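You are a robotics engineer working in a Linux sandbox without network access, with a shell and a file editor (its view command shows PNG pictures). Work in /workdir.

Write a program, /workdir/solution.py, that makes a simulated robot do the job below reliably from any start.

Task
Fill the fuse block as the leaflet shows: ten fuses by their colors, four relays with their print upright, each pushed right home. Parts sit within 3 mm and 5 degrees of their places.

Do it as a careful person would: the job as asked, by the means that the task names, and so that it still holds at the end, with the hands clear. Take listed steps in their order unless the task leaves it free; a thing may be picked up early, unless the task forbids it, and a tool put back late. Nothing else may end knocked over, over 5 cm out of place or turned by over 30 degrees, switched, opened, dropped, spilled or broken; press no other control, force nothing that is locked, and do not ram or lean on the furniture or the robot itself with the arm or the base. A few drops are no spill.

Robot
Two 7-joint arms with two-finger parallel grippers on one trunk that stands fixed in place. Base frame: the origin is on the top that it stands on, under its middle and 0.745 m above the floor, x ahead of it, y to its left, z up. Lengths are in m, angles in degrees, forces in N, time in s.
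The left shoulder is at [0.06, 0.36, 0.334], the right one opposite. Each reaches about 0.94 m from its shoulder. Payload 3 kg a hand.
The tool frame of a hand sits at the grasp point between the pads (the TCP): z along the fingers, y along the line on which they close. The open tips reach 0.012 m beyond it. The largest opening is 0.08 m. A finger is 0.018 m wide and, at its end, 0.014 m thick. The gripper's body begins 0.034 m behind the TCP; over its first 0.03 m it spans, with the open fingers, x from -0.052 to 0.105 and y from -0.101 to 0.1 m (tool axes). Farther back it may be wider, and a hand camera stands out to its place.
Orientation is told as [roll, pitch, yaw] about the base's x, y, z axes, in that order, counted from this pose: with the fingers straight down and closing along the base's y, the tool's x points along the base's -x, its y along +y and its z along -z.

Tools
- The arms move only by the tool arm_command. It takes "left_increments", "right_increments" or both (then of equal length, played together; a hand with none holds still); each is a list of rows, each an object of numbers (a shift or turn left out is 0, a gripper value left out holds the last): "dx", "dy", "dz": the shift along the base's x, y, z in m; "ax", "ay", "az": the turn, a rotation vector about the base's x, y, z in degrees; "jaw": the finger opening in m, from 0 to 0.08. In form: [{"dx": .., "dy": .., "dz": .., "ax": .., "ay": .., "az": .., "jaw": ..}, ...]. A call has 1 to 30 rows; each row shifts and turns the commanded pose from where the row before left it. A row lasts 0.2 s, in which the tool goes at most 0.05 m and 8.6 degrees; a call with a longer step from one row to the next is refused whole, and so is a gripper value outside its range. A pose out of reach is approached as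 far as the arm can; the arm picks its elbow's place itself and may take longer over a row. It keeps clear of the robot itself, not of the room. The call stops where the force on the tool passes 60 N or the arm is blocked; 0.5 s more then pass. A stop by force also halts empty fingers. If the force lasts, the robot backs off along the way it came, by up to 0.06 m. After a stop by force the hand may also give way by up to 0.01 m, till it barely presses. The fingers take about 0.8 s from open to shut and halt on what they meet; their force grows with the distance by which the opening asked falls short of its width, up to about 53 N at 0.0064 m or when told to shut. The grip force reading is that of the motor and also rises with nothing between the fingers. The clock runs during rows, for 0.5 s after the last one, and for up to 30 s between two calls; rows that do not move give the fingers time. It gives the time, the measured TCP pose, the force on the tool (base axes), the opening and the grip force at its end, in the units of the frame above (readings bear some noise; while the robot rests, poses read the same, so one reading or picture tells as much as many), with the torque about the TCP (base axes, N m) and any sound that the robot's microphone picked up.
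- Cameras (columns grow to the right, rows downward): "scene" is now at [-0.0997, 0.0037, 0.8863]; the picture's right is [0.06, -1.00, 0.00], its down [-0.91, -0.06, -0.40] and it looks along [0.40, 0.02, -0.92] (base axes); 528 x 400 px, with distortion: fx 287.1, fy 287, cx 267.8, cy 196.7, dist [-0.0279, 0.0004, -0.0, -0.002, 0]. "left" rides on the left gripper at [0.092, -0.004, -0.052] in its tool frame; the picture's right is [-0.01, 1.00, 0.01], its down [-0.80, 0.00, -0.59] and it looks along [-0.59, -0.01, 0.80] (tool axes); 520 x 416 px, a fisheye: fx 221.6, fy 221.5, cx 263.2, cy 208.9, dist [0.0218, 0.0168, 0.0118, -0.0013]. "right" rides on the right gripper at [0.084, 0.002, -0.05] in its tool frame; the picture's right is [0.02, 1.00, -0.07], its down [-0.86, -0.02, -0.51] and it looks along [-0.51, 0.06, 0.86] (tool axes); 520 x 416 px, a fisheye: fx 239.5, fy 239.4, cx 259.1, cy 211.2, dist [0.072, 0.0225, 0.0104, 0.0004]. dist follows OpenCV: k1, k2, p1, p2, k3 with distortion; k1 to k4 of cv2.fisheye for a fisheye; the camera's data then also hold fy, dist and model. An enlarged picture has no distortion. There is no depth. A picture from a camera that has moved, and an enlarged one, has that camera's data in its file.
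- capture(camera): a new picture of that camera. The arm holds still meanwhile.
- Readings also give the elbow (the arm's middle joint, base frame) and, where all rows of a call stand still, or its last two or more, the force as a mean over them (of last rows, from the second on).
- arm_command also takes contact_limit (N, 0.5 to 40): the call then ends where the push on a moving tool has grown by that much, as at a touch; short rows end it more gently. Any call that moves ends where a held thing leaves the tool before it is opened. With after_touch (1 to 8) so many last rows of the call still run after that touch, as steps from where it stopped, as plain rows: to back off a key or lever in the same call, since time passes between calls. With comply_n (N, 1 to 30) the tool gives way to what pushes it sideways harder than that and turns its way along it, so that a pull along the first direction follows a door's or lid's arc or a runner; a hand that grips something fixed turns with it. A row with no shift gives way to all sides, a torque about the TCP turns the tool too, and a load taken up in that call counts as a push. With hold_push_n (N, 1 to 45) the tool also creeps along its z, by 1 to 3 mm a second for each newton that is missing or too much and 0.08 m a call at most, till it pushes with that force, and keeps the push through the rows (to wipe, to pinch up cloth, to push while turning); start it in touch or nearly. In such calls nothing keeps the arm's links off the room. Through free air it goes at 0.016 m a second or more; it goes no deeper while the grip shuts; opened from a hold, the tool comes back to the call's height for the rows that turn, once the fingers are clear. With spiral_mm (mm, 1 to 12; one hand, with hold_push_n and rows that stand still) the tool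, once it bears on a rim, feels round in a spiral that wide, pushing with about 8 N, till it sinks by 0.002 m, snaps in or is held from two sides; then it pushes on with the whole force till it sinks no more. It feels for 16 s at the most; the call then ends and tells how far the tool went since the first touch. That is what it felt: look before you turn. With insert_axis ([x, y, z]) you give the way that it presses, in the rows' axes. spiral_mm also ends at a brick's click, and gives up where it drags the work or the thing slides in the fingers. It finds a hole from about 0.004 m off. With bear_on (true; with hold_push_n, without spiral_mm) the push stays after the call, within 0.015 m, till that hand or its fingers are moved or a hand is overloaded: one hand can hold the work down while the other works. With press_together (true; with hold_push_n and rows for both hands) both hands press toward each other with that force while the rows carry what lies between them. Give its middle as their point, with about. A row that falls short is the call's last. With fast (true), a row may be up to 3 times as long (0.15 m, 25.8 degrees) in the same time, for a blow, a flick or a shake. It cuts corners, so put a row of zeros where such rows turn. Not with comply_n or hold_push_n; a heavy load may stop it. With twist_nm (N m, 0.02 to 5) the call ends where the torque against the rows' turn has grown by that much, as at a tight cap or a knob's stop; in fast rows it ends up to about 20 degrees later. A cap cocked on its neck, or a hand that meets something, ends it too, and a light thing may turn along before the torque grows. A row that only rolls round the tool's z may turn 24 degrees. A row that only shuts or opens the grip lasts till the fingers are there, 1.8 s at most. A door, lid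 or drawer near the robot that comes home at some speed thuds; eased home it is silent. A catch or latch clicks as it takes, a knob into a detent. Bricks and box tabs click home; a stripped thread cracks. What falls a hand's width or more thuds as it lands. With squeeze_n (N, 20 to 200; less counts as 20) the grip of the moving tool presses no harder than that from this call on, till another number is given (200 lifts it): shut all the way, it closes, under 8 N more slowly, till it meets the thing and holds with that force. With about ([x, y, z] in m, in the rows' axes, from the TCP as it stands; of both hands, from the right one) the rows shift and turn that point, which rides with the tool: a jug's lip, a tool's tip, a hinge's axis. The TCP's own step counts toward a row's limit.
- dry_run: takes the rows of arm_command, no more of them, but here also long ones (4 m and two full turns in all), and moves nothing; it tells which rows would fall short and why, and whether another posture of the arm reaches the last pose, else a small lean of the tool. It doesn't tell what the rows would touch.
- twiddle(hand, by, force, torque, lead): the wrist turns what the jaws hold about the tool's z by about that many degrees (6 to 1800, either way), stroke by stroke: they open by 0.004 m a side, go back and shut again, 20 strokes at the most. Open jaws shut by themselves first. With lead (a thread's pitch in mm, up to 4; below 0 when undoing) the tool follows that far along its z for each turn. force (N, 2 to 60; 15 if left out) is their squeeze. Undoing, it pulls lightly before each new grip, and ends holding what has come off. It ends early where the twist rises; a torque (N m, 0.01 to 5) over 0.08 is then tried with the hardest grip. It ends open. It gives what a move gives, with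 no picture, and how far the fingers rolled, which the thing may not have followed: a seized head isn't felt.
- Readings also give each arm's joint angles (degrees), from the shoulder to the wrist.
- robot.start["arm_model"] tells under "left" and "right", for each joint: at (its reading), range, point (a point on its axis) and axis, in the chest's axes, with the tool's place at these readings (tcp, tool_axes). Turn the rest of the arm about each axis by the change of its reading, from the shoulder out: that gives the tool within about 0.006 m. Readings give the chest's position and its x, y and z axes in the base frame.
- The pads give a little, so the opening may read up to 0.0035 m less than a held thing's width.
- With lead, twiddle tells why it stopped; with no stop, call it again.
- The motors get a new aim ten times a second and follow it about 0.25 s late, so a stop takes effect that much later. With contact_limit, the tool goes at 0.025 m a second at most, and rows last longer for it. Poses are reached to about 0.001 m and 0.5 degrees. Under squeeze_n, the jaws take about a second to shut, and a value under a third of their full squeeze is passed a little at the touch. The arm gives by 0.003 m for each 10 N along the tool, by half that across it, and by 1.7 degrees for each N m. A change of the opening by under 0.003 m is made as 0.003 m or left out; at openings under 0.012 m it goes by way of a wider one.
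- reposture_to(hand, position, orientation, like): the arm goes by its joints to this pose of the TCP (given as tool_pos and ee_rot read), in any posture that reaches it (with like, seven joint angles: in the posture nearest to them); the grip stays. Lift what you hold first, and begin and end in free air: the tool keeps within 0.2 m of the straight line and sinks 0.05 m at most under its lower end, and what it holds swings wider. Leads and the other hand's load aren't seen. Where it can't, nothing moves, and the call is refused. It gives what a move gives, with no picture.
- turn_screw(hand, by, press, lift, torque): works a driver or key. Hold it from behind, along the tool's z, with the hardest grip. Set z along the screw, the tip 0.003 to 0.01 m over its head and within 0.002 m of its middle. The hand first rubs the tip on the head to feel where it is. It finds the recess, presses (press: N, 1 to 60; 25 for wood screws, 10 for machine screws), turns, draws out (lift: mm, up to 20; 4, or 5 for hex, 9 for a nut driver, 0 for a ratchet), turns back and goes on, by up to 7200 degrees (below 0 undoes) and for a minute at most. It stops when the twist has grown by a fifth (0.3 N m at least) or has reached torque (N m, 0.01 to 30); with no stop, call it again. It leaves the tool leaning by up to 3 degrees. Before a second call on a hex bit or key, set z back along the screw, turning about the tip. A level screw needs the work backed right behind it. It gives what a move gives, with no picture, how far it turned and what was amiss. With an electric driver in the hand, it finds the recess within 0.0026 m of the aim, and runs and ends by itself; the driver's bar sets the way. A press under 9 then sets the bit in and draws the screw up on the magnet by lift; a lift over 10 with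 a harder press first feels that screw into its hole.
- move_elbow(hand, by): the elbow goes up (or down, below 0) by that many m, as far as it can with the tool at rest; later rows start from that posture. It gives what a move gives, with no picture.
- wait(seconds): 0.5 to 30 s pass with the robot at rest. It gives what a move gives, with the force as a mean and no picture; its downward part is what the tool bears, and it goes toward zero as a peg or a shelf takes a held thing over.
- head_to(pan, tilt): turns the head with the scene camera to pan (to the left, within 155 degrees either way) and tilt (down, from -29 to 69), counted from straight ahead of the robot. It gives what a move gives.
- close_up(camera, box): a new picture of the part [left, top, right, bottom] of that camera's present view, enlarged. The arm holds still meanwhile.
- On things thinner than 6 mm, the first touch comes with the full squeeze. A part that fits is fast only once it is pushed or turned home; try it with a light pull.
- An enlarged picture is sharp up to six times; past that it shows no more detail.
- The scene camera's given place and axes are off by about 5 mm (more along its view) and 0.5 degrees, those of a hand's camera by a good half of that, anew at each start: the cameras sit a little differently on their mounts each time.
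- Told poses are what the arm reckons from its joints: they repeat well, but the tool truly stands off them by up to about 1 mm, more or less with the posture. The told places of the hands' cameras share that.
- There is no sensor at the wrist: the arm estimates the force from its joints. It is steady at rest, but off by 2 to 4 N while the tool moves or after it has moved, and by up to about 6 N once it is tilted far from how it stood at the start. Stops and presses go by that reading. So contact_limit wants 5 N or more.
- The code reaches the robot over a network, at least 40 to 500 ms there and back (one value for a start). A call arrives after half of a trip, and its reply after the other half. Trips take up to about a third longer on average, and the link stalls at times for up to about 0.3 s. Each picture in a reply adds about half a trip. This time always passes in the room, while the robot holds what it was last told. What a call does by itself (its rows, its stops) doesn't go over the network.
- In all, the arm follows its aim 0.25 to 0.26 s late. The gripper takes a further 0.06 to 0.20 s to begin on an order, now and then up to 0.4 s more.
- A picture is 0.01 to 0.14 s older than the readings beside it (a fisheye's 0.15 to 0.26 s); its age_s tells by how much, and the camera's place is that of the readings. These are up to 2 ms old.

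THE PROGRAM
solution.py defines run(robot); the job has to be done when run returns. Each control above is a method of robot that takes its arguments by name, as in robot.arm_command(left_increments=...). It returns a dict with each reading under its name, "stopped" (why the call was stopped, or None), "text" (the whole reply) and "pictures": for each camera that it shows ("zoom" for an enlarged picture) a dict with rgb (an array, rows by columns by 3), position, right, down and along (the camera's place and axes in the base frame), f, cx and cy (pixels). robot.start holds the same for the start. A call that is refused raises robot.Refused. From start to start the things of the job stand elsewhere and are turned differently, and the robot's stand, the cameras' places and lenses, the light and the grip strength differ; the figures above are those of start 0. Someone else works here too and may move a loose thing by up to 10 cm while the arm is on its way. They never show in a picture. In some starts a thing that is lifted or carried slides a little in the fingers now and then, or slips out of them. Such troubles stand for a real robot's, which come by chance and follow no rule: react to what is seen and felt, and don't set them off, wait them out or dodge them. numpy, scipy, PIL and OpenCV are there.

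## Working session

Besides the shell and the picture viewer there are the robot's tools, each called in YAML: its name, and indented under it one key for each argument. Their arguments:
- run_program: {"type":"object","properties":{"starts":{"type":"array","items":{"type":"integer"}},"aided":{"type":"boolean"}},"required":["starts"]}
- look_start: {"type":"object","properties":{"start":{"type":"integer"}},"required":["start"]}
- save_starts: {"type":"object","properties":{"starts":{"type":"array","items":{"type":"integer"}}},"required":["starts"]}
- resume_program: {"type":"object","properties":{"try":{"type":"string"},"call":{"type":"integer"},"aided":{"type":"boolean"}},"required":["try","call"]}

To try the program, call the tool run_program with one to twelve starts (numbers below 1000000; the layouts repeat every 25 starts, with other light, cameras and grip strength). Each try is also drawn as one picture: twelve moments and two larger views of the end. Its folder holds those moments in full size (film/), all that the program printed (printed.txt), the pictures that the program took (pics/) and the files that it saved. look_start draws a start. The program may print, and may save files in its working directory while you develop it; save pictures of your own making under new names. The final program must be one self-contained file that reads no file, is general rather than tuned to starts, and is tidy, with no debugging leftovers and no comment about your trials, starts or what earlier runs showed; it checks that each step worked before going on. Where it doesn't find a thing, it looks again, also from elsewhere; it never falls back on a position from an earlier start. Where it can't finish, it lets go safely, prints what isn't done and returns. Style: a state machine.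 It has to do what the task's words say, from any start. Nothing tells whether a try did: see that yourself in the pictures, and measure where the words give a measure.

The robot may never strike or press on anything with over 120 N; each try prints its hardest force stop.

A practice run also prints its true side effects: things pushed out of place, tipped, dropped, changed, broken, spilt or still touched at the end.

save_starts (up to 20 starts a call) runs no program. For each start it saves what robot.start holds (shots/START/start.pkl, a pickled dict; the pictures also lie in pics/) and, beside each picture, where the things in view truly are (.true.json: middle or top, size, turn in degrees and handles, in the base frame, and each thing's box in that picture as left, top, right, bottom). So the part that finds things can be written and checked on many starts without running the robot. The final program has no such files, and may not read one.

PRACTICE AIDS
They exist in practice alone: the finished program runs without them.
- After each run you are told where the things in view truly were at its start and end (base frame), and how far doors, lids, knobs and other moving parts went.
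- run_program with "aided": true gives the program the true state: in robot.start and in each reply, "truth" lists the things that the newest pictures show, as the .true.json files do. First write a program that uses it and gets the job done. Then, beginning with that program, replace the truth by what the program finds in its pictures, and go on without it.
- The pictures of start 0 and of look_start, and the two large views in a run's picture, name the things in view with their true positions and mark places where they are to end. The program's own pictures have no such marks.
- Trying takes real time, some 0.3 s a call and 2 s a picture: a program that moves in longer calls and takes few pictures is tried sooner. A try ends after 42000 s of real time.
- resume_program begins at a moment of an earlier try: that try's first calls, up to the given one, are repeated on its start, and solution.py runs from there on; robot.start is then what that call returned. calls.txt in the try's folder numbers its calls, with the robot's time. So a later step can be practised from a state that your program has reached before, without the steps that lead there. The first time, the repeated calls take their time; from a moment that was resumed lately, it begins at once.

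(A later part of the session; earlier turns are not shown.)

```bash
cd /workdir/dev; cat src/h_plan.py
```

```text
@dataclass(eq=False)
class Part:
    shape: Shape
    pose: Pose
    score: float
    colour: np.ndarray
    print_read: bool = False


def precedence(score, shape):
    """Which of two fits at one place counts. The top of a relay alone looks much like a fuse."""
    return score + 0.1 * (shape.name == "relay")


class Scene:
    """What is known of the things on the table."""

    def __init__(self, block, sheets):
        self.block, self.sheets = block, sheets
        self.shapes = {"fuse": fuse_shape(block.scale), "relay": relay_shape(block.scale)}
        self.seats, self.parts, self.racks, self.bulky, self.clutter, self.misses = [], [], [], [], [], []
        self.spots, self.foreseeing = None, False
        # The hands meet beside the block, so that a part that slips doesn't fall among the seated ones.
        y = block.pose.p[1]
        self.meeting = np.array([0.35, np.clip(y - np.copysign(0.25, y), -0.13, 0.13), 0.17])

    @contextmanager
    def filled_up(self):
        """Within this, the block takes up the room that it will once it is full."""
        self.foreseeing = True
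        yield
        self.foreseeing = False

    def home(self, seat):
        """The pose of a part that is right home in a seat."""
        place = self.block.at(SEATS[seat.kind][seat.number])
        return Pose(place + self.shapes[seat.kind].half[2] * UP, self.block.pose.R)

    def add(self, part):
        """Note a part that was seen, unless a better fit is known at its place."""
        rivals = [other for other in self.parts if part and other.pose.gap(part.pose)[0] < 0.014]
        if part and all(precedence(part.score, part.shape) > precedence(other.score, other.shape) for other in rivals):
            self.parts = [other for other in self.parts if other not in rivals] + [part]

    def remove(self, part):
        self.parts = [other for other in self.parts if other is not part]

    def doubt(self, part):
        """It grows as a part's fit gets poorer, and with each time that nothing was got at its place."""
        return max(0, 0.6 - part.score + 0.1 * sum(np.linalg.norm(part.pose.p - miss) < 0.01 for miss in self.misses))

    def sure(self, part):
        return self.doubt(part) < 0.125

    def matches(self):
        """For each empty seat the loose part of its colour, as far as there is one."""
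        seats = [seat for seat in self.seats if not seat.filled]
        gaps = np.array([[colour_gap(seat.colour, part.colour) + 9 * (seat.kind != part.shape.name) for part in self.parts]
                         for seat in seats]).reshape(len(seats), len(self.parts))
        doubt = np.array([self.doubt(part) for part in self.parts])
        costs = np.where((gaps < 0.6) & (doubt < 0.45), gaps + doubt, 9)
        return {seats[i]: self.parts[j] for i, j in zip(*linear_sum_assignment(costs)) if costs[i, j] < 9}

    def complete(self, surely=False):
        """Whether a part is known for each empty seat."""
        known = [part for part in self.matches().values() if not surely or self.sure(part)]
        return len(known) == sum(not seat.filled for seat in self.seats)

    def seat_for(self, part):
        return next((seat for seat, match in self.matches().items() if match is part), None)

    def solids(self):
        """Boxes for all that has a known shape, but for the loose parts."""
        seated = [Box(self.home(seat), self.shapes[seat.kind].half) for seat in self.seats if seat.filled or self.foreseeing]
        return TRUNK + [sheet.box for sheet in self.sheets] + self.block.boxes + self.racks + self.bulky + seated

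    def free(self, point):
        """Whether a loose part could have its middle there."""
        return point[2] > self.block.table and min(box.distance(point) for box in self.solids()) > 2 * MM

    def screens(self, centre):
        """The boxes that may hide something at centre."""
        return [Box(box.pose, box.half - MM) for box in self.solids()[len(TRUNK):] if 0 < box.distance(centre) < 0.07]

    def loose(self, without=None):
        return [box for part in self.parts if part is not without for box in part.shape.boxes(part.pose)]

    def obstacles(self, without=None):
        return self.solids() + self.clutter + self.loose(without)

    def room(self, tools, opening, without=None):
        """How far a hand at each of these poses is from the table and all things on it."""
        table, hand = [Box(Pose([0, 0, self.block.table - 0.1]), np.array([2, 2, 0.1]))], hand_boxes(opening)
        return np.min([box_gaps(tools, hand, self.obstacles(without)), box_gaps(tools, hand[6:], table),
                       box_gaps(tools, hand[:6], table) + 4 * MM], 0)


# ---------------------------------------------------------------- grips
# A grip is the tool's pose in the frame of the part that it holds.

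TIP, PAD_BACK, PAD_HALF = 12.3 * MM, 6 * MM, 9 * MM
TRAVEL_HEIGHT = 0.1
GIVE = 0.014  # how far the arm gives under a firm push


def hand_boxes(opening):
    """Six boxes for the fingers, then those for the rest of the hand, in the tool's frame."""
    inner = opening / 2 / MM
    spans = [((-wide, wide), (side * inner, side * (inner + thick)), along) for side in (1, -1)
             for wide, thick, along in ((9, 14.5, (-6, 12.3)), (10, 20, (-13, -6)), (11, 27, (-34, -13)))]
    spans += [((-24, 24), (-103, 103), (-130, -32)), ((-54, -24), (-20, 20), (-85, -43)),
              ((73, 103), (-25, 25), (-90, -47)), ((103, 115), (-25, 25), (-90, -58)),
              ((24, 73), (-20, 20), (-95, -65)),
              ((-46, 46), (-46, 46), (-250, -105))]
    return [Box(Pose(ends.mean(1)), np.ptp(ends, axis=1) / 2) for ends in np.array(spans) * MM]


def pad_reach(R, direction):
    """How far the pads of a tool with axes R reach beyond the TCP in a direction."""
    across, _, along = direction @ R
    return PAD_HALF * abs(across) + max(TIP * along, -PAD_BACK * along)


def above(tool):
    """The pose straight above at which the whole hand is at travelling height."""
    lowest = min(tool(box.corners())[:, 2].min() for box in hand_boxes(0.04))
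    return tool.shifted(UP * max(TRAVEL_HEIGHT + 0.012 - lowest, 0))


def entry(hand, tool):
    """Where travel ends on the way to a pose: above it, but aside from the mast and the arms' feet."""
    pose = above(tool)
    for y, keep in ((0, 0.19), (0.36 * SIDE[hand], 0.26), (-0.36 * SIDE[hand], 0.28)):
        away = (pose.p - [0.06 * bool(y), y, 0]) * [1, 1, 0]
        pose = pose.shifted(unit(away) * max(keep - np.linalg.norm(away), 0))
    return pose


def grip_width(shape, grip):
    return abs(grip.R[:, 1]).round() @ (2 * (shape.half - grip.p * UP))


def free_top(shape, grip):
    """How much of the body's top end the pads leave free."""
    return shape.half[2] - grip.p[2] - pad_reach(grip.R, UP)


def grip_use(shape, grip, spare=0.0):
    """What a grip is good for, with so much to spare: to insert the part, to give it to the other hand, or only to move it."""
    camera, closing, along = grip.R[2]
    if along < -0.8 and shape.half[2] + grip.p[2] - pad_reach(grip.R, -UP) > 3 * MM + spare:
        return "insert"
    if abs(closing) < 0.3 and along > -0.17 and camera < 0.17 and free_top(shape, grip) > 8 * MM + spare:
        return "give"
    return "move"


def grips(shape, pose):
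    """The ways to take a resting part from above, as (cost, grip)."""
    axes, plumb = np.eye(3), abs(pose.R[2]).argmax()
    down = -axes[plumb] * np.sign(pose.R[2, plumb])
    deepest = min(2 * shape.half[plumb] - 1.8 * MM, (17 if plumb == 2 else 21) * MM)
    depths = [deepest] + [depth for depth in (14 * MM, 8 * MM) if depth < deepest]
    pad = grid(np.arange(-8.5, 9), [0], np.arange(-5.2, 12)) * MM
    for closing, side in itertools.permutations({0, 1, 2} - {plumb}):
        if shape.name == "fuse" and closing == 0:
            continue
        for flip, pitch, depth in itertools.product((1, -1), (0, 12, -12, 27, -27, 42), depths):
            y = flip * axes[closing]
            R = turn(y, pitch) @ np.stack([np.cross(y, down), y, down], 1)
            if closing == 2:
                shifts = [(1.2, -UP * shape.pin_length / 2)] if depth == deepest else []
            elif side == 2:
                shifts = [(0.0, 0 * UP), (0.4, 6 * MM * UP), (0.0, UP * (shape.half[2] - 13.4 * MM - pad_reach(R, UP)))]
            else:
                shifts = [(0.4 * abs(way), 6 * MM * way * axes[side]) for way in (0, 1, -1)]
            for cost, shift in shifts:
                grip = Pose(shift + down * (depth - shape.half[plumb] - pad_reach(R, down)), R)
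                covered = (abs(grip(pad)) < shape.half).all(1).sum()
                if covered > 35:
                    yield cost + abs(pitch) / 30 + 30 / covered, grip


def taking_grip(shape, giving):
    """The grip from the top with which the other hand takes a part over."""
    y = -giving.R[:, 1].round()
    depth = min(free_top(shape, giving) - 2.5 * MM, 13 * MM)
    return Pose(UP * (shape.half[2] - depth + TIP), np.stack([np.cross(UP, y), y, -UP], 1))


def ways_down(shape, grip):
    """For laying a held part down: its axes as it is let go, and as it then comes to rest."""
    ways = []
    for pitch in range(-25, 45, 5):
        held = hand_axes(0, pitch) @ grip.R.T
        plumb = held[:, 0 if shape.name == "fuse" else (abs(held[2]) - [0, 0, held[2, 2] < 0]).argmax()]
        fall = Rotation.align_vectors(UP, plumb * np.sign(plumb[2] + 1e-9))[0]
        ways.append((fall.magnitude() + abs(pitch) / 1000, held, fall.as_matrix() @ held))
    tilt, held, resting = min(ways, key=lambda way: way[0])
    return (resting if tilt < 0.12 else held), resting


# ---------------------------------------------------------------- planning

@dataclass
class Plan:
    """A hand's job at the table: the tool's pose, the posture above it, and what else that job needs."""
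    cost: float
    hand: str = None
    tool: Pose = None
    posture: np.ndarray = None
    opening: float = 0.0
    grip: Pose = None
    goal: Pose = None
    shift: tuple = (0.0, 0.0, 0.0)
    job: str = "fit"

    def __bool__(self):
        return bool(np.isfinite(self.cost))

    def route(self):
        return [entry(self.hand, self.tool), above(self.tool), self.tool, self.tool.shifted(self.shift)]


def cheapest(plans):
    return min(plans, key=lambda plan: plan.cost, default=Plan(np.inf))


class Planner:
    def __init__(self, rig, scene):
        self.rig, self.scene = rig, scene
        self.failed = []
        self.insert_costs = {}

    def forget(self):
        self.failed.clear()
        self.insert_costs.clear()

    def reachable(self, plans, most=10):
        """Of the cheapest plans for each hand, those that its arm can do, with their postures."""
        for plan in plans:
            gaps = [plan.tool.gap(old.tool) for old in self.failed if old.hand == plan.hand]
            plan.cost += 3 * sum(distance < 0.015 and angle < 20 for distance, angle in gaps)
        good = []
        for hand in HANDS:
            own = sorted((plan for plan in plans if plan and plan.hand == hand), key=lambda plan: plan.cost)
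            own = [plan for plan in own if np.linalg.norm(plan.tool.p - self.rig.chain[hand].point[0]) < 0.92][:most]
            routes = [plan.route() for plan in own]
            for plan, (cost, posture) in zip(own, own and self.rig.postures(hand, routes, self.rig.parked[OTHER[hand]])):
                plan.cost, plan.posture = plan.cost + cost, posture
            good += [plan for plan in own if plan]
        return good

    def insertion(self, hand, grip, seat, part):
        shape = part.shape
        goals = [self.scene.home(seat) @ Pose(R=turn(UP, half)) for half in ((0, 180) if seat.kind == "fuse" else (0,))]
        opening = grip_width(shape, grip) + 6 * MM
        room = self.scene.room([goal @ grip for goal in goals], opening, part)
        return cheapest(self.reachable([Plan(0.0, hand, goal @ grip, opening=opening, goal=goal, shift=-GIVE * UP)
                                        for goal, gap in zip(goals, room) if gap > MM]))

    def meeting(self, giver, shape, grip):
        """Plans for the giving and the taking hand to meet in a V."""
        rig, taker = self.rig, OTHER[giver]
        lean = 45 + np.degrees(np.arcsin(np.clip(grip.R[2, 2], -1, 1))) / 2
        best = (np.inf,)
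        for shift in sorted(grid((0, 0.06), (0, -0.05, 0.05, -0.1, 0.1), (0, 0.07)), key=np.linalg.norm):
            detour = 20 * np.linalg.norm(shift)
            if best[0] < detour + 3:
                break
            taking = Pose(self.scene.meeting + shift, hand_axes(-90 * SIDE[taker], -lean))
            giving = taking @ taking_grip(shape, grip).inverse() @ grip
            rise = UP * max(above(tool).p[2] - tool.p[2] for tool in (taking, giving))
            taking, giving = taking.shifted(rise), giving.shifted(rise)
            cost, posture = rig.postures(giver, [[giving, giving.backed(0.09)]])[0]
            if posture is not None:
                more, other = rig.postures(taker, [[taking.backed(0.09), taking.backed(0.04)]], posture)[0]
                if cost + more + detour < best[0]:
                    best = cost + more + detour, Plan(cost, giver, giving, posture), Plan(more, taker, taking, other)
        if not np.isfinite(best[0]):
            raise NoWay("the hands have no room to meet")
        return best[1:]

    def pressing(self, seat):
        top = self.scene.home(seat).shifted(UP * (self.scene.shapes[seat.kind].half[2] + TIP))
        yaws = range(0, 360, 180 if seat.kind == "fuse" else 90)
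        return cheapest(self.reachable([Plan(0.0, hand, top @ Pose(R=hand_axes(yaw)), shift=-GIVE * UP) for hand in HANDS for yaw in yaws]))

    def onward_cost(self, hand, grip, seat, part):
        """The cost of getting the part into its seat from this grip. A relay can be stood down and taken anew."""
        handed = grip_use(part.shape, grip) == "give"
        if handed:
            hand, grip = OTHER[hand], taking_grip(part.shape, grip)
        key = (hand, seat, *grip.R.round(2).ravel(), *grip.p.round(3))
        if key not in self.insert_costs:
            self.insert_costs[key] = self.insertion(hand, grip, seat, part).cost
        return min(0.6 * self.insert_costs[key], 6.0 if handed and seat.kind == "relay" else np.inf)

    def pick(self, part, pose, seat=None):
        """How to take a part that rests at pose: so that it can go on to seat or, without one, anyhow."""
        options = [(cost, grip) for cost, grip in grips(part.shape, pose)
                   if not seat or grip_use(part.shape, grip, 2.5 * MM) != "move"]
        plans = []
        for width, group in itertools.groupby(options, lambda option: grip_width(part.shape, option[1])):
            group = list(group)
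            tools = [pose @ grip for _, grip in group]
            slacks = np.array([6, 4, 2.5]) * MM
            margins = np.array([np.minimum(self.scene.room(tools, width + 2 * slack, part), slack - MM) for slack in slacks])
            for (cost, grip), tool, margin, slack in zip(group, tools, margins.max(0), slacks[margins.argmax(0)]):
                if margin > 0.7 * MM:
                    cost += max(0, 1.6 - margin / (2.5 * MM))
                    plans += [Plan(cost, hand, tool, opening=width + 2 * slack, grip=grip) for hand in HANDS]
        plans.sort(key=lambda plan: plan.cost)
        # Only so much of the onward cost counts as could be saved if the part lay better.
        plain = sorted(options, key=lambda option: option[0])[:8] if seat else []
        least = min(filter(np.isfinite, (self.onward_cost(hand, grip, seat, part) for hand in HANDS for _, grip in plain)), default=0)
        for first in range(0, len(plans), 16):
            batch = plans[first:first + 16]
            for plan in batch if seat else ():
                plan.cost += max(0, self.onward_cost(plan.hand, plan.grip, seat, part) - least)
            if best := cheapest(self.reachable(batch)):
                return best
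        return Plan(np.inf)

    def laying(self, hand, grip, part, seat):
        """Where and how to lay the held part down so that it can best be taken again."""
        spots = self.scene.spots
        room = np.min([box.distance(spots) for box in self.scene.obstacles(part)], 0)
        to_sheets = np.min([sheet.box.distance(spots) for sheet in self.scene.sheets], 0)
        costs = (np.linalg.norm(spots - self.rig.pose(hand).p, axis=1) + 1.5 * np.linalg.norm(spots - self.scene.meeting, axis=1)
                 + 15 * np.clip(0.065 - room, 0, 1) + 8 * np.clip(0.13 - to_sheets, 0, 1) + np.where(room > 0.035, 0, np.inf))
        held, resting = ways_down(part.shape, grip)
        opening = grip_width(part.shape, grip) + 10 * MM
        fingers = np.vstack([box.corners() for box in hand_boxes(opening)])
        lowest = min(part.shape.lowest(Pose(R=held)), (Pose(R=held) @ grip)(fingers)[:, 2].min() - MM)
        best = Plan(np.inf)
        for looked in range(20):
            if best.cost < 3 + 0.5 * looked or not np.isfinite(costs).any():
                break
            cost, spot = costs.min(), np.r_[spots[costs.argmin()][:2], self.scene.block.table]
            costs[np.linalg.norm(spots - spot, axis=1) < 0.06] = np.inf
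            plans = [Plan(cost, hand, Pose(spot - lowest * UP, yaw @ held) @ grip, opening=opening,
                          goal=Pose(spot - part.shape.lowest(Pose(R=resting)) * UP, yaw @ resting))
                     for yaw in turn(UP, np.arange(0, 360, 30)[:, None])]
            clear = self.scene.room([plan.tool for plan in plans], opening, part) > 4 * MM
            for plan in self.reachable(list(itertools.compress(plans, clear)), 12):
                if plan.cost < best.cost:
                    with self.scene.filled_up():
                        plan.cost += min(self.pick(part, plan.goal, seat).cost, 20)
                    best = cheapest([best, plan])
        return best

    def fitting_tools(self, part, opening, place, low, high):
        """Tool poses place(*values) that have room, for values within bounds. In a tight place the search closes in on them."""
        random = self.rig.random
        tried = random.uniform(low, high, (2500, len(low)))
        for _ in range(5):
            tools = [place(*values) for values in tried]
            room = self.scene.room(tools, opening, part)
            if (room > 0.5 * MM).sum() >= 150:
                break
            best = tried[np.argsort(-np.minimum(room, MM))[:250]]
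            tried = np.clip(random.normal(np.tile(best, (10, 1)), 3), low, high)
        return list(itertools.compress(tools, room > 0.5 * MM))[:150]

    def holds_for_drag(self, part):
        """The ways to get hold of a part just to draw it along: pinched at any angle, under both fingertips or under one."""
        shape, pose = part.shape, part.pose
        rise = abs(pose.R[2]).round() @ shape.half
        top = pose.p + UP * rise
        middle = top - pose.R[:, 2] * [1, 1, 0] * shape.pin_length / 2
        width = 2 * np.hypot(shape.half[1], shape.half[2] + shape.pin_length / 2) + 5 * MM

        def pinched(yaw, pitch, depth):
            R = hand_axes(yaw, pitch)
            return Pose(middle + UP * (pad_reach(R, -UP) - depth * MM) - 7 * MM * R[:, 2] * [1, 1, 0], R)

        def under_tips(yaw, pitch, roll, aside=0.0, half=0.012):
            R = hand_axes(yaw, pitch, roll - np.clip(roll, -5, 5))
            low = np.clip(10 * R[2, :2], -1, 1)
            return Pose(top + R @ [low[0] * PAD_HALF, np.sign(roll) * aside + low[1] * half, -TIP], R)

        def under_one_tip(*angles):
            return under_tips(*angles, 0.047, 5 * MM)

        tippy = rise / (3 * MM)
        for opening, place, (least, most), cost in ((width, pinched, (7, rise / MM + 3), 0.0), (0.0, under_tips, (-33, 33), tippy),
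                                                    (0.08, under_one_tip, (-25, 25), tippy + 1)):
            tools = self.fitting_tools(part, opening, place, (-10, -35, least), (370, 55, most))
            plans = [Plan(cost + 2 * abs(tool.R[2, :2]).sum(), hand, tool, opening=opening, job="wipe" if cost else "pinch")
                     for hand in HANDS for tool in tools]
            yield opening, self.reachable(plans, len(tools))

    def drag(self, part, seat):
        """How to draw a part out of a tight place."""
        pieces, others = part.shape.boxes(Pose()), self.scene.obstacles(part)
        best = Plan(np.inf)
        for (opening, starts), length in itertools.product(self.holds_for_drag(part), (0.025, 0.05, 0.1)):
            tracks = [np.arange(0, length + MM, 5 * MM)[:, None] * way for way in turn(UP, np.arange(0, 360, 7.5)[:, None]) @ EX]
            gaps = [box_gaps([part.pose.shifted(shift) for shift in track], pieces, others) for track in tracks]
            tracks = [track for track, gap in zip(tracks, gaps) if gap.min() > min(gap[0], 2 * MM) - MM and starts]
            for track in tracks[::1 + len(tracks) // 10]:
                room = np.min([self.scene.room([start.tool.shifted(shift) for start in starts], opening, part)
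                               for shift in track[::2]], 0)
                plans = [replace(start, cost=start.cost + 20 * length + max(0, 1 - gap / (5 * MM)), shift=track[-1])
                         for start, gap in zip(starts, room) if gap > 0.5 * MM]
                if cheapest(plans).cost + 1 < best.cost and (plan := cheapest(self.reachable(plans, 4))):
                    plan.goal = part.pose.shifted(plan.shift)
                    with self.scene.filled_up():
                        plan.cost += min(self.lift(part, plan.goal, seat).cost, 20 - 50 * length)
                    best = cheapest([best, plan])
        return best

    def lift(self, part, pose, seat):
        """How to take a part: for its seat if that goes well, else only to lay it down better."""
        plan = self.pick(part, pose, seat) if seat else Plan(np.inf)
        if plan.cost < 3:
            return plan
        moving, detour = self.pick(part, pose), 2.5 + (4 * seat.layings if seat else 0)
        return plan if plan.cost < moving.cost + detour else replace(moving, cost=moving.cost + 2.5, job="move")

    def cramped(self, part):
        """Whether a part lies so near the block that it will be hard to get once that is full."""
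        if self.scene.block.boxes[0].distance(part.pose.p) > 0.1:
            return False
        with self.scene.filled_up():
            return self.pick(part, part.pose).cost > 5.5

    def fetch(self, wanted, seat):
        """The next thing to do to get at a part, and the part to do it with: itself, or one that is in its way."""
        for part in sorted(self.scene.parts, key=lambda part: part.pose.gap(wanted.pose)[0]):
            if part.pose.gap(wanted.pose)[0] < 0.1:
                plan = self.lift(part, part.pose, seat if part is wanted else None)
                if plan.cost > 8:
                    plan = cheapest([plan, self.drag(part, self.scene.seat_for(part))])
                if plan:
                    return part, plan
        return wanted, Plan(np.inf)
```

```bash
cd /workdir/dev; cat src/i_eyes.py; cat src/b_arm.py
```

```text
# ---------------------------------------------------------------- looking at the table

def wall(points, yaw=0):
    """A wall right behind some points, facing the robot but for yaw."""
    R = turn(UP, yaw)
    return Box(Pose(R @ [np.max(points @ R[:, 0]) + 0.5, 0, 0.5], R), np.array([0.5, 2, 1]))


def orbit(centre, azimuth, tilt, distance):
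    return centre + turn(UP, azimuth) @ turn(EY, tilt) @ UP * distance


class Eyes:
    """Takes the hand cameras round the table and keeps the scene up to date."""

    def __init__(self, rig, scene):
        self.rig, self.scene = rig, scene

    def close_up(self, hand, centre, reach):
        across = (self.rig.pose(hand) @ self.rig.mount[hand].told).R.T[:2]
        return self.rig.zoom(hand, centre + reach * np.vstack([across, -across]))

    def fingers(self, hand, opening):
        return [Box(self.rig.pose(hand) @ box.pose, box.half) for box in hand_boxes(opening)[:6]]

    def views_of(self, centre, azimuths=(), reach=0.075, distance=0.22):
        """Close pictures from above and from two sides; the azimuths given are tried first."""
        hand = "right" if centre[1] < 0 else "left"
        self.rig.park(OTHER[hand])
        yaw = heading(centre - self.rig.chain[hand].point[0])
        screens, pictures = self.scene.screens(centre) + MAST, []
        sides = [*azimuths, *(yaw + np.array([100, -140, -60, 40, 160]))]
        for azimuth, tilt in [(0, 0)] + [(azimuth, tilt) for tilt in (33, 18) for azimuth in sides]:
            eye = orbit(centre, azimuth, tilt, distance)
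            known = any(np.linalg.norm(eye - picture.pose.p) < 0.5 * distance * tilt / 33 for picture in pictures)
            if len(pictures) < 3 and not known and not any(box.hides(centre, eye) for box in screens):
                with suppress(NoWay):
                    self.rig.view(hand, eye, centre, yaw)
                    pictures.append(self.close_up(hand, centre, reach))
        return pictures

    def study(self, shape, pose):
        """Look closely at what may be a part. Returns the part, or None."""
        pictures = self.views_of(pose.p, [heading(pose.R[:, 2])] if shape.name == "relay" else [])
        fitter = Fitter(pictures, pose.p, screens=self.scene.screens(pose.p))
        if not fitter.views:
            return None
        pose = fitter.settle(shape, pose, self.scene.block.table)
        # With its pins out of sight, only its print tells which way up a relay is.
        upright = shape.name == "relay" and (upright_print(pictures, shape, pose)
                                             or upright_print(pictures, shape, pose @ Pose(R=turn(EX, 180))))
        part = Part(shape, upright or pose, fitter.score(shape, pose), fitter.colour(shape, pose), bool(upright))
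        log('STUDY', shape.name, pose.p.round(4), pose.R[:, 2].round(2), 'score %.2f hue %.0f sat %.2f' % (part.score, heading(part.colour), np.linalg.norm(part.colour)), bool(upright), len(pictures))  # DEV
        return part if part.score > 0.36 and self.scene.free(pose.p) else None

    def sweep(self, shift):
        """Overlapping pictures of the table round the block; shift varies the places from which they are taken."""
        middle, pictures = self.scene.block.pose.p[1], []
        for index, y in enumerate(middle + np.arange(-0.39, 0.66, 0.13) + 0.04 * ((shift + 1) % 3 - 1)):
            hand, x = "right" if y < -0.05 else "left", (0.42, 0.27)[(index + shift) % 2]
            with suppress(NoWay):
                self.rig.park(OTHER[hand])
                self.rig.view(hand, np.array([x, np.clip(y, middle - 0.3, 0.5), 0.45]), np.array([max(x, 0.36), y, 0]), 0)
                for ahead in (0.17, 0.43):
                    pictures.append(self.rig.zoom(hand, np.array([ahead, y, 0]) + 0.2 * np.array([EX, -EX, EY, -EY])))
        if len(pictures) < 6:
            raise Trouble("the table can't be seen")
        return pictures

    def candidates(self, pictures, low, high, rests):
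        """Likely loose parts as (shape, pose), for rests given as (kind, axes, height of the top in mm)."""
        scene, found = self.scene, []
        for kind, axes, top in rests:
            shape = scene.shapes[kind]
            half, height = abs(axes) @ shape.half, scene.block.table + top * MM * scene.block.scale
            for score, x, y, yaw in find_tops(pictures, low, high, height, half[:2] - 0.2 * MM):
                found.append((score, shape, Pose([x, y, height - half[2]], turn(UP, yaw) @ axes)))
        fits, solids = [], scene.solids()
        for _, shape, pose in sorted(found, key=lambda item: -item[0]):
            if len(fits) < 70 and min(box.distance(pose.p) for box in solids) > 0 and not any(
                    score > 0.5 and np.linalg.norm(pose.p - other.p) < 0.01 for score, _, other in fits):
                fitter = Fitter(pictures, pose.p, screens=scene.screens(pose.p))
                if fitter.views:
                    pose = fitter.settle(shape, pose, scene.block.table)
                    fits.append((fitter.score(shape, pose), shape, pose))
        kept = []
        for score, shape, pose in sorted(fits, key=lambda fit: -precedence(*fit[:2])):
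            if score > 0.33 and scene.free(pose.p) and all(np.linalg.norm(pose.p - other.p) > 0.014 for _, _, other in kept):
                kept.append((score, shape, pose))
                log('CAND', shape.name, pose.p.round(3), '%.2f' % score)  # DEV
        return kept

    def still_there(self, part, pictures):
        fitter = Fitter(pictures, part.pose.p, screens=self.scene.screens(part.pose.p))
        if not fitter.views:
            return False
        fit = fitter.fit(part.shape, part.pose, (1, 1, 0, 0, 0, 2), count=64)
        return fitter.score(part.shape, fit) > 0.36 and np.hypot(*np.divide(fit.gap(part.pose), (1.5 * MM, 5))) < 1

    def survey(self, attempt):
        """Find the racks, the loose parts and all else on the table. Later attempts also look for parts in odd places."""
        scene, pictures = self.scene, self.sweep(attempt)
        low, high = np.array([[-0.04, -0.5], [0.64, 0.78]]) + [0, scene.block.pose.p[1]]
        scene.racks = find_racks(pictures, low, high - [0, 0.25], scene.block, scene.racks)
        # A rack that wasn't made out before has passed for something bulky.
        scene.bulky = [box for box in scene.bulky if all(box.distance(rack.pose.p) > 0 for rack in scene.racks)]
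        table = TableMap(pictures, low, high, scene.block.table, scene.solids())
        scene.bulky = self.rig.bulky = scene.bulky + table.bulky(scene.solids())
        lying, standing, on_end = turn(EY, 90), np.eye(3), turn(EX, 90)
        rests = [("fuse", lying, 8.9), ("fuse", standing, 39.6), ("relay", lying, 28), ("relay", standing, 45),
                 ("relay", standing, 37)]
        if attempt:
            rests += [("fuse", lying, top) for top in range(15, 76, 6)] + [("relay", lying, top) for top in range(51, 88, 6)]
            rests += [("fuse", axes, top) for axes in (standing, on_end) for top in (22, 29, 47, 62, 70)]
        doubtful = [part for part in scene.parts if not self.still_there(part, pictures)]
        scene.parts = [part for part in scene.parts if part not in doubtful]
        leads = [(part.score, part.shape, part.pose) for part in doubtful]
        leads += self.candidates(pictures, low, high - [0, 0.1 if attempt else 0.25], rests)
        for score, shape, pose in sorted(leads, key=lambda lead: (lead[0] < 0.44, -lead[2].p[1])):
            known = any(part.pose.gap(pose)[0] < 0.014 and scene.sure(part) for part in scene.matches().values())
            if not known and (score >= 0.44 or not scene.complete(surely=True)):
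                scene.add(self.study(shape, pose))
        scene.clutter = table.clutter(scene.solids() + scene.loose())
        spots = table.spots() if scene.spots is None else scene.spots
        scene.spots = spots[np.min([box.distance(spots) for box in scene.clutter + TRUNK], 0) > 0.035]

    def confirm(self, hand, part):
        """From above a part, unless it is hidden: check that it still lies there, and set its place as this hand sees it."""
        shape, pose = part.shape, part.pose
        screens = self.scene.screens(pose.p) + self.fingers(hand, self.rig.opening(hand))
        fitter = Fitter([self.close_up(hand, pose.p, 0.07)], pose.p, screens=screens)
        if not fitter.views or fitter.weights(shape, pose).sum() < 15:
            return True
        fit = fitter.fit(shape, pose, (0.8, 0.8, 0, 0, 0, 1), levels=(0, 1, 1, 2, 2))
        log('CONFIRM %.2f %.2f' % (fitter.score(shape, fit), fitter.score(shape, pose)), ((fit.p - pose.p) / MM).round(1))  # DEV
        if fit.gap(pose)[0] < (5 if fitter.score(shape, fit) > 0.45 else 2) * MM:
            part.pose = fit
        return fitter.score(shape, part.pose) > 0.25

    def grip_seen(self, hand, shape, grip, pictures):
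        """The grip as pictures of the held part show it."""
        tool = self.rig.pose(hand)
        guess = tool @ grip.inverse()
        fitter = Fitter(pictures, guess.p, 0.05, self.fingers(hand, grip_width(shape, grip) - 2 * MM))
        fits = [fitter.fit(shape, guess, (shift, 0.5, shift, 0.4, tilt, 0.4), tool.R, levels, 200)
                for shift, tilt, levels in ((0.7, 1.5, (1, 1, 2, 2, 2)), (2, 6, (0, 0, 1, 1, 2, 2, 2)),
                                            (5, 15, (0, 0, 0, 0, 1, 1, 1, 2, 2, 2)))]
        best = max(fits, key=lambda fit: fitter.score(shape, fit) - 0.01 * np.hypot(*np.divide(fit.gap(guess), (MM, 3))))
        for fit in fits: log('  GRIP %.2f' % fitter.score(shape, fit), ((fit.p - guess.p) @ tool.R / MM).round(1), (rotvec(fit.R @ guess.R.T) @ tool.R).round(1), '*' * (fit is best))  # DEV
        if fitter.score(shape, best) < 0.25:
            raise Trouble(f"the {shape.name} doesn't show between the fingers")
        return best.inverse() @ tool

    def standing_out(self, seat, pictures):
        """How far the part in a seat stands above its home, or infinity if none shows there."""
        shape, home = self.scene.shapes[seat.kind], self.scene.home(seat)
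        fitter = Fitter(pictures, home.p, screens=self.scene.screens(home.p))
        if not fitter.views:
            raise Trouble(f"{seat} can't be seen")
        fits = [fitter.fit(shape, home.shifted(rise * MM * UP), (0.5, 0.5, 1.5, 0, 0, 0.5), which=shape.on_body) for rise in (0, 4, 9)]
        best = max(fits, key=lambda fit: fitter.score(shape, fit, which=shape.on_body))
        log('SEAT', seat, '%.2f' % fitter.score(shape, best, which=shape.on_body), ((best.p - home.p) / MM).round(1))  # DEV
        shows = fitter.score(shape, best, which=shape.on_body) > (0.25 if seat.snapped else 0.42)
        return best.p[2] - home.p[2] if shows else np.inf


# ---------------------------------------------------------------- model of an arm

class Chain:
    """Kinematics of one arm, and balls that cover its links."""

    def __init__(self, model, chest):
        self.at = np.array(model["at"], float)
        self.low, self.high = np.array(model["range"], float).T
        self.point = chest(model["point"])
        self.axis = unit(model["axis"]) @ chest.R.T
        axes = Rotation.from_matrix(np.array(model["tool_axes"]).T).as_matrix()
        self.tool = chest @ Pose(model["tcp"], axes)
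        self.skew = np.cross(np.eye(3)[None], self.axis[:, None])
        self.link, self.centre, self.radius = (np.array(column) for column in zip(*self._balls()))

    def _balls(self):
        P, A = self.point, self.axis
        upper = unit(P[2] - P[1])
        fore = A[4] * np.sign(A[4] @ (P[4] - P[3]))
        for z in np.arange(0.03, P[0][2] - 0.03, 0.04):
            yield 0, [P[0][0], P[0][1], z], 0.075 if z < 0.05 else 0.064
        for s in (-0.065, 0.0, 0.065):
            yield 2, P[1] + s * A[1], 0.066
        for s in (0.07, 0.13, 0.19, 0.25):
            yield 3, P[1] + s * upper, 0.066
        for s in (-0.055, 0.0, 0.055):
            yield 4, P[3] + s * A[3], 0.062
        for s in (0.32, 0.27, 0.22):
            yield 5, P[4] - s * fore, 0.062
        for s, out in ((0.16, 0.05), (0.11, 0.07), (0.055, 0.075), (0.0, 0.075)):
            yield 5, P[4] - s * fore + out * A[5], 0.05
        yield 6, P[4], 0.056
        for z in (-0.24, -0.2, -0.16, -0.125):
            yield 7, self.tool([0, 0, z]), 0.048
        for y, z in itertools.product(np.linspace(-0.08, 0.08, 7), (-0.054, -0.085, -0.115)):
            yield 7, self.tool([0, y, z]), 0.026
        for x, z, r in ((0.094, -0.067, 0.022), (0.06, -0.08, 0.015), (-0.036, -0.062, 0.024)):
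            yield 7, self.tool([x, 0, z]), r
        for y, z in itertools.product((-0.032, 0.0, 0.032), (-0.022, 0.0)):
            yield 7, self.tool([0, y, z]), 0.014

    def _links(self, q):
        """Each link's turn and shift away from the model's posture, for postures q (n, 7)."""
        angle = np.radians(q - self.at)[..., None, None]
        local = np.eye(3) + np.sin(angle) * self.skew + (1 - np.cos(angle)) * (self.skew @ self.skew)
        R = np.empty((len(q), 8, 3, 3))
        t = np.zeros((len(q), 8, 3))
        R[:, 0] = np.eye(3)
        for j in range(7):
            R[:, j + 1] = R[:, j] @ local[:, j]
            t[:, j + 1] = t[:, j] + (R[:, j] - R[:, j + 1]) @ self.point[j]
        return R, t

    def tools(self, q):
        R, t = self._links(np.atleast_2d(q))
        return R[:, 7] @ self.tool.p + t[:, 7], R[:, 7] @ self.tool.R

    def balls(self, q):
        R, t = self._links(np.atleast_2d(q))
        return np.einsum("nbij,bj->nbi", R[:, self.link], self.centre) + t[:, self.link]

    def solve(self, p, R, q, straight=False):
        """Move postures q till the tool is at places p with axes R. Returns them and which got there.

        On the way the joints are eased off their limits, unless it is to be like the robot's own straight moves."""
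        steps, stride, easing = (20, 5, 0.0) if straight else (45, 20, 0.2)
        q = np.array(q, float)
        low, high = self.low + JOINT_MARGIN[0], self.high - JOINT_MARGIN[1]
        for step in range(steps + 1):
            turns, shifts = self._links(q)
            tip = turns[:, 7] @ self.tool.p + shifts[:, 7]
            twist = Rotation.from_matrix(R @ (turns[:, 7] @ self.tool.R).transpose(0, 2, 1)).as_rotvec()
            miss = np.hstack([p - tip, 0.25 * twist])
            there = np.linalg.norm(miss, axis=1) < 0.5 * MM
            if step == steps or (straight and there.all()):
                return q, there
            axis = np.einsum("njab,jb->nja", turns[:, :7], self.axis)
            point = np.einsum("njab,jb->nja", turns[:, :7], self.point) + shifts[:, :7]
            J = np.concatenate([np.cross(axis, tip[:, None] - point), 0.25 * axis], -1)
            ease = np.clip(low + 20 - q, 0, None) - np.clip(q - high + 20, 0, None)
            ease = np.radians(ease) * easing * (step < steps - 6)
            free = J * np.clip(np.minimum(q - low, high - q) / (2 if straight else 8), 0.02, 1)[..., None]
            rest = miss - np.einsum("nja,nj->na", J, ease)
            pull = np.linalg.solve(J.transpose(0, 2, 1) @ free + 2e-5 * np.eye(6), rest[..., None])
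            dq = np.degrees((free @ pull)[..., 0] + ease)
            q = np.clip(q + dq * np.minimum(1, stride / (abs(dq).max(1, keepdims=True) + 1e-9)), low, high)

    def seeds(self, p):
        """Postures with the elbow and the wrist turned various ways, roughly facing p."""
        sense = np.sign(self.axis[0][2])
        facing = self.at[0] + sense * (heading(p - self.point[0]) - heading(self.axis[1]) + 90)
        usual = [[facing + swing, lean, -swing, 130, 0, 50, roll]
                 for swing, lean in ((0, 0), (55, -25), (-55, -25), (55, 25), (-55, 25), (110, -25), (-110, -25))
                 for roll in (-150, -45, 60)]
        # Only with the forearm rolled over can the hand point straight down close to the arm's own foot.
        rolled = [[facing, 10, 0, 150, over, -20, roll] for over in (-145, 145) for roll in (-130, 40)]
        return np.array(usual + rolled)

    def own_gap(self, balls):
        """Least distance between links of this arm that can meet. The robot keeps its wrist farther from its shoulder."""
        link = self.link
        gaps = [ball_gap(balls[:, a], self.radius[a], balls[:, b], self.radius[b]) - more
                for a, b, more in ((link == 0, link >= 5, 0), (link == 2, link == 6, 0.04), (link <= 3, link == 7, 0))]
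        return np.min(gaps, 0)


JOINT_MARGIN = np.array([[6, 6, 6, 34, 6, 2.5, 8], [6, 6, 6, 2.5, 6, 8, 8]], float)


def ball_gap(a, ra, b, rb):
    square = (a ** 2).sum(-1)[..., None] + (b ** 2).sum(-1)[..., None, :] - 2 * a @ np.swapaxes(b, -1, -2)
    return (np.sqrt(np.maximum(square, 0)) - ra[:, None] - rb).min((-1, -2))


@dataclass
class Box:
    pose: Pose
    half: np.ndarray

    def distance(self, points):
        out = abs(self.pose.inverse()(points)) - self.half
        return np.linalg.norm(np.maximum(out, 0), axis=-1) + np.minimum(out.max(-1), 0)

    def hides(self, points, eye):
        """Whether the box lies between each point and the eye."""
        start = self.pose.inverse()(points)
        ray = self.pose.inverse()(eye) - start + 1e-12
        ends = np.array([(-self.half - start) / ray, (self.half - start) / ray])
        return np.maximum(ends.min(0).max(-1), 0) < np.minimum(ends.max(0).min(-1), 1)

    def corners(self):
        return self.pose(grid(*[(-1, 1)] * 3) * self.half)


def box_gaps(poses, pieces, boxes):
    """For a body made of boxes (pieces), at each of some poses: at least this far it is from the other boxes."""
    R = np.array([pose.R for pose in poses])
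    middles = np.array([pose([piece.pose.p for piece in pieces]) for pose in poses])
    halves = np.array([piece.half for piece in pieces])
    gaps = np.full(len(poses), 0.05)
    for box in boxes:
        near = np.flatnonzero((box.distance(middles) - np.linalg.norm(halves, axis=1)).min(1) < gaps)
        own = R[near].transpose(0, 2, 1)
        crossed = unit(np.cross(own[:, :, None], box.pose.R.T) + 1e-9).reshape(-1, 9, 3)
        axes = np.hstack([own, np.broadcast_to(box.pose.R.T, own.shape), crossed])
        apart = abs(axes @ (middles[near] - box.pose.p).transpose(0, 2, 1))
        apart -= abs(axes @ R[near]) @ halves.T + abs(axes @ box.pose.R) @ box.half[:, None]
        gaps[near] = np.minimum(gaps[near], apart.max(1).min(1))
    return gaps


def drum(x, y, radius, top):
    half = np.array([radius, radius * np.tan(np.radians(15)), top / 2 + 0.01])
    return [Box(Pose([x, y, top - half[2]], turn(UP, yaw)), half) for yaw in range(0, 180, 30)]


# The camera mast with its bar; then also its foot, and the room kept round the arms' feet, with their plates.
MAST = [Box(Pose([-0.06, 0, 0.55], turn(EY, -8)), np.array([0.045, 0.038, 0.45])),
        Box(Pose([-0.02, 0, 0.05]), np.array([0.086, 0.023, 0.06]))]
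TRUNK = [*MAST, *drum(0, 0, 0.052, 0.075),
         *(box for y in (0.36, -0.36) for box in drum(0.06, y, 0.1, 0.09) + drum(0.06, y, 0.086, 0.2)),
         *(Box(Pose([0.03, y, -0.02]), np.array([0.125, 0.092, 0.02])) for y in (0.36, -0.36))]


class Trouble(Exception):
    """A step did not work out."""


class NoWay(Trouble):
    """A move can't be made, and wasn't."""
```

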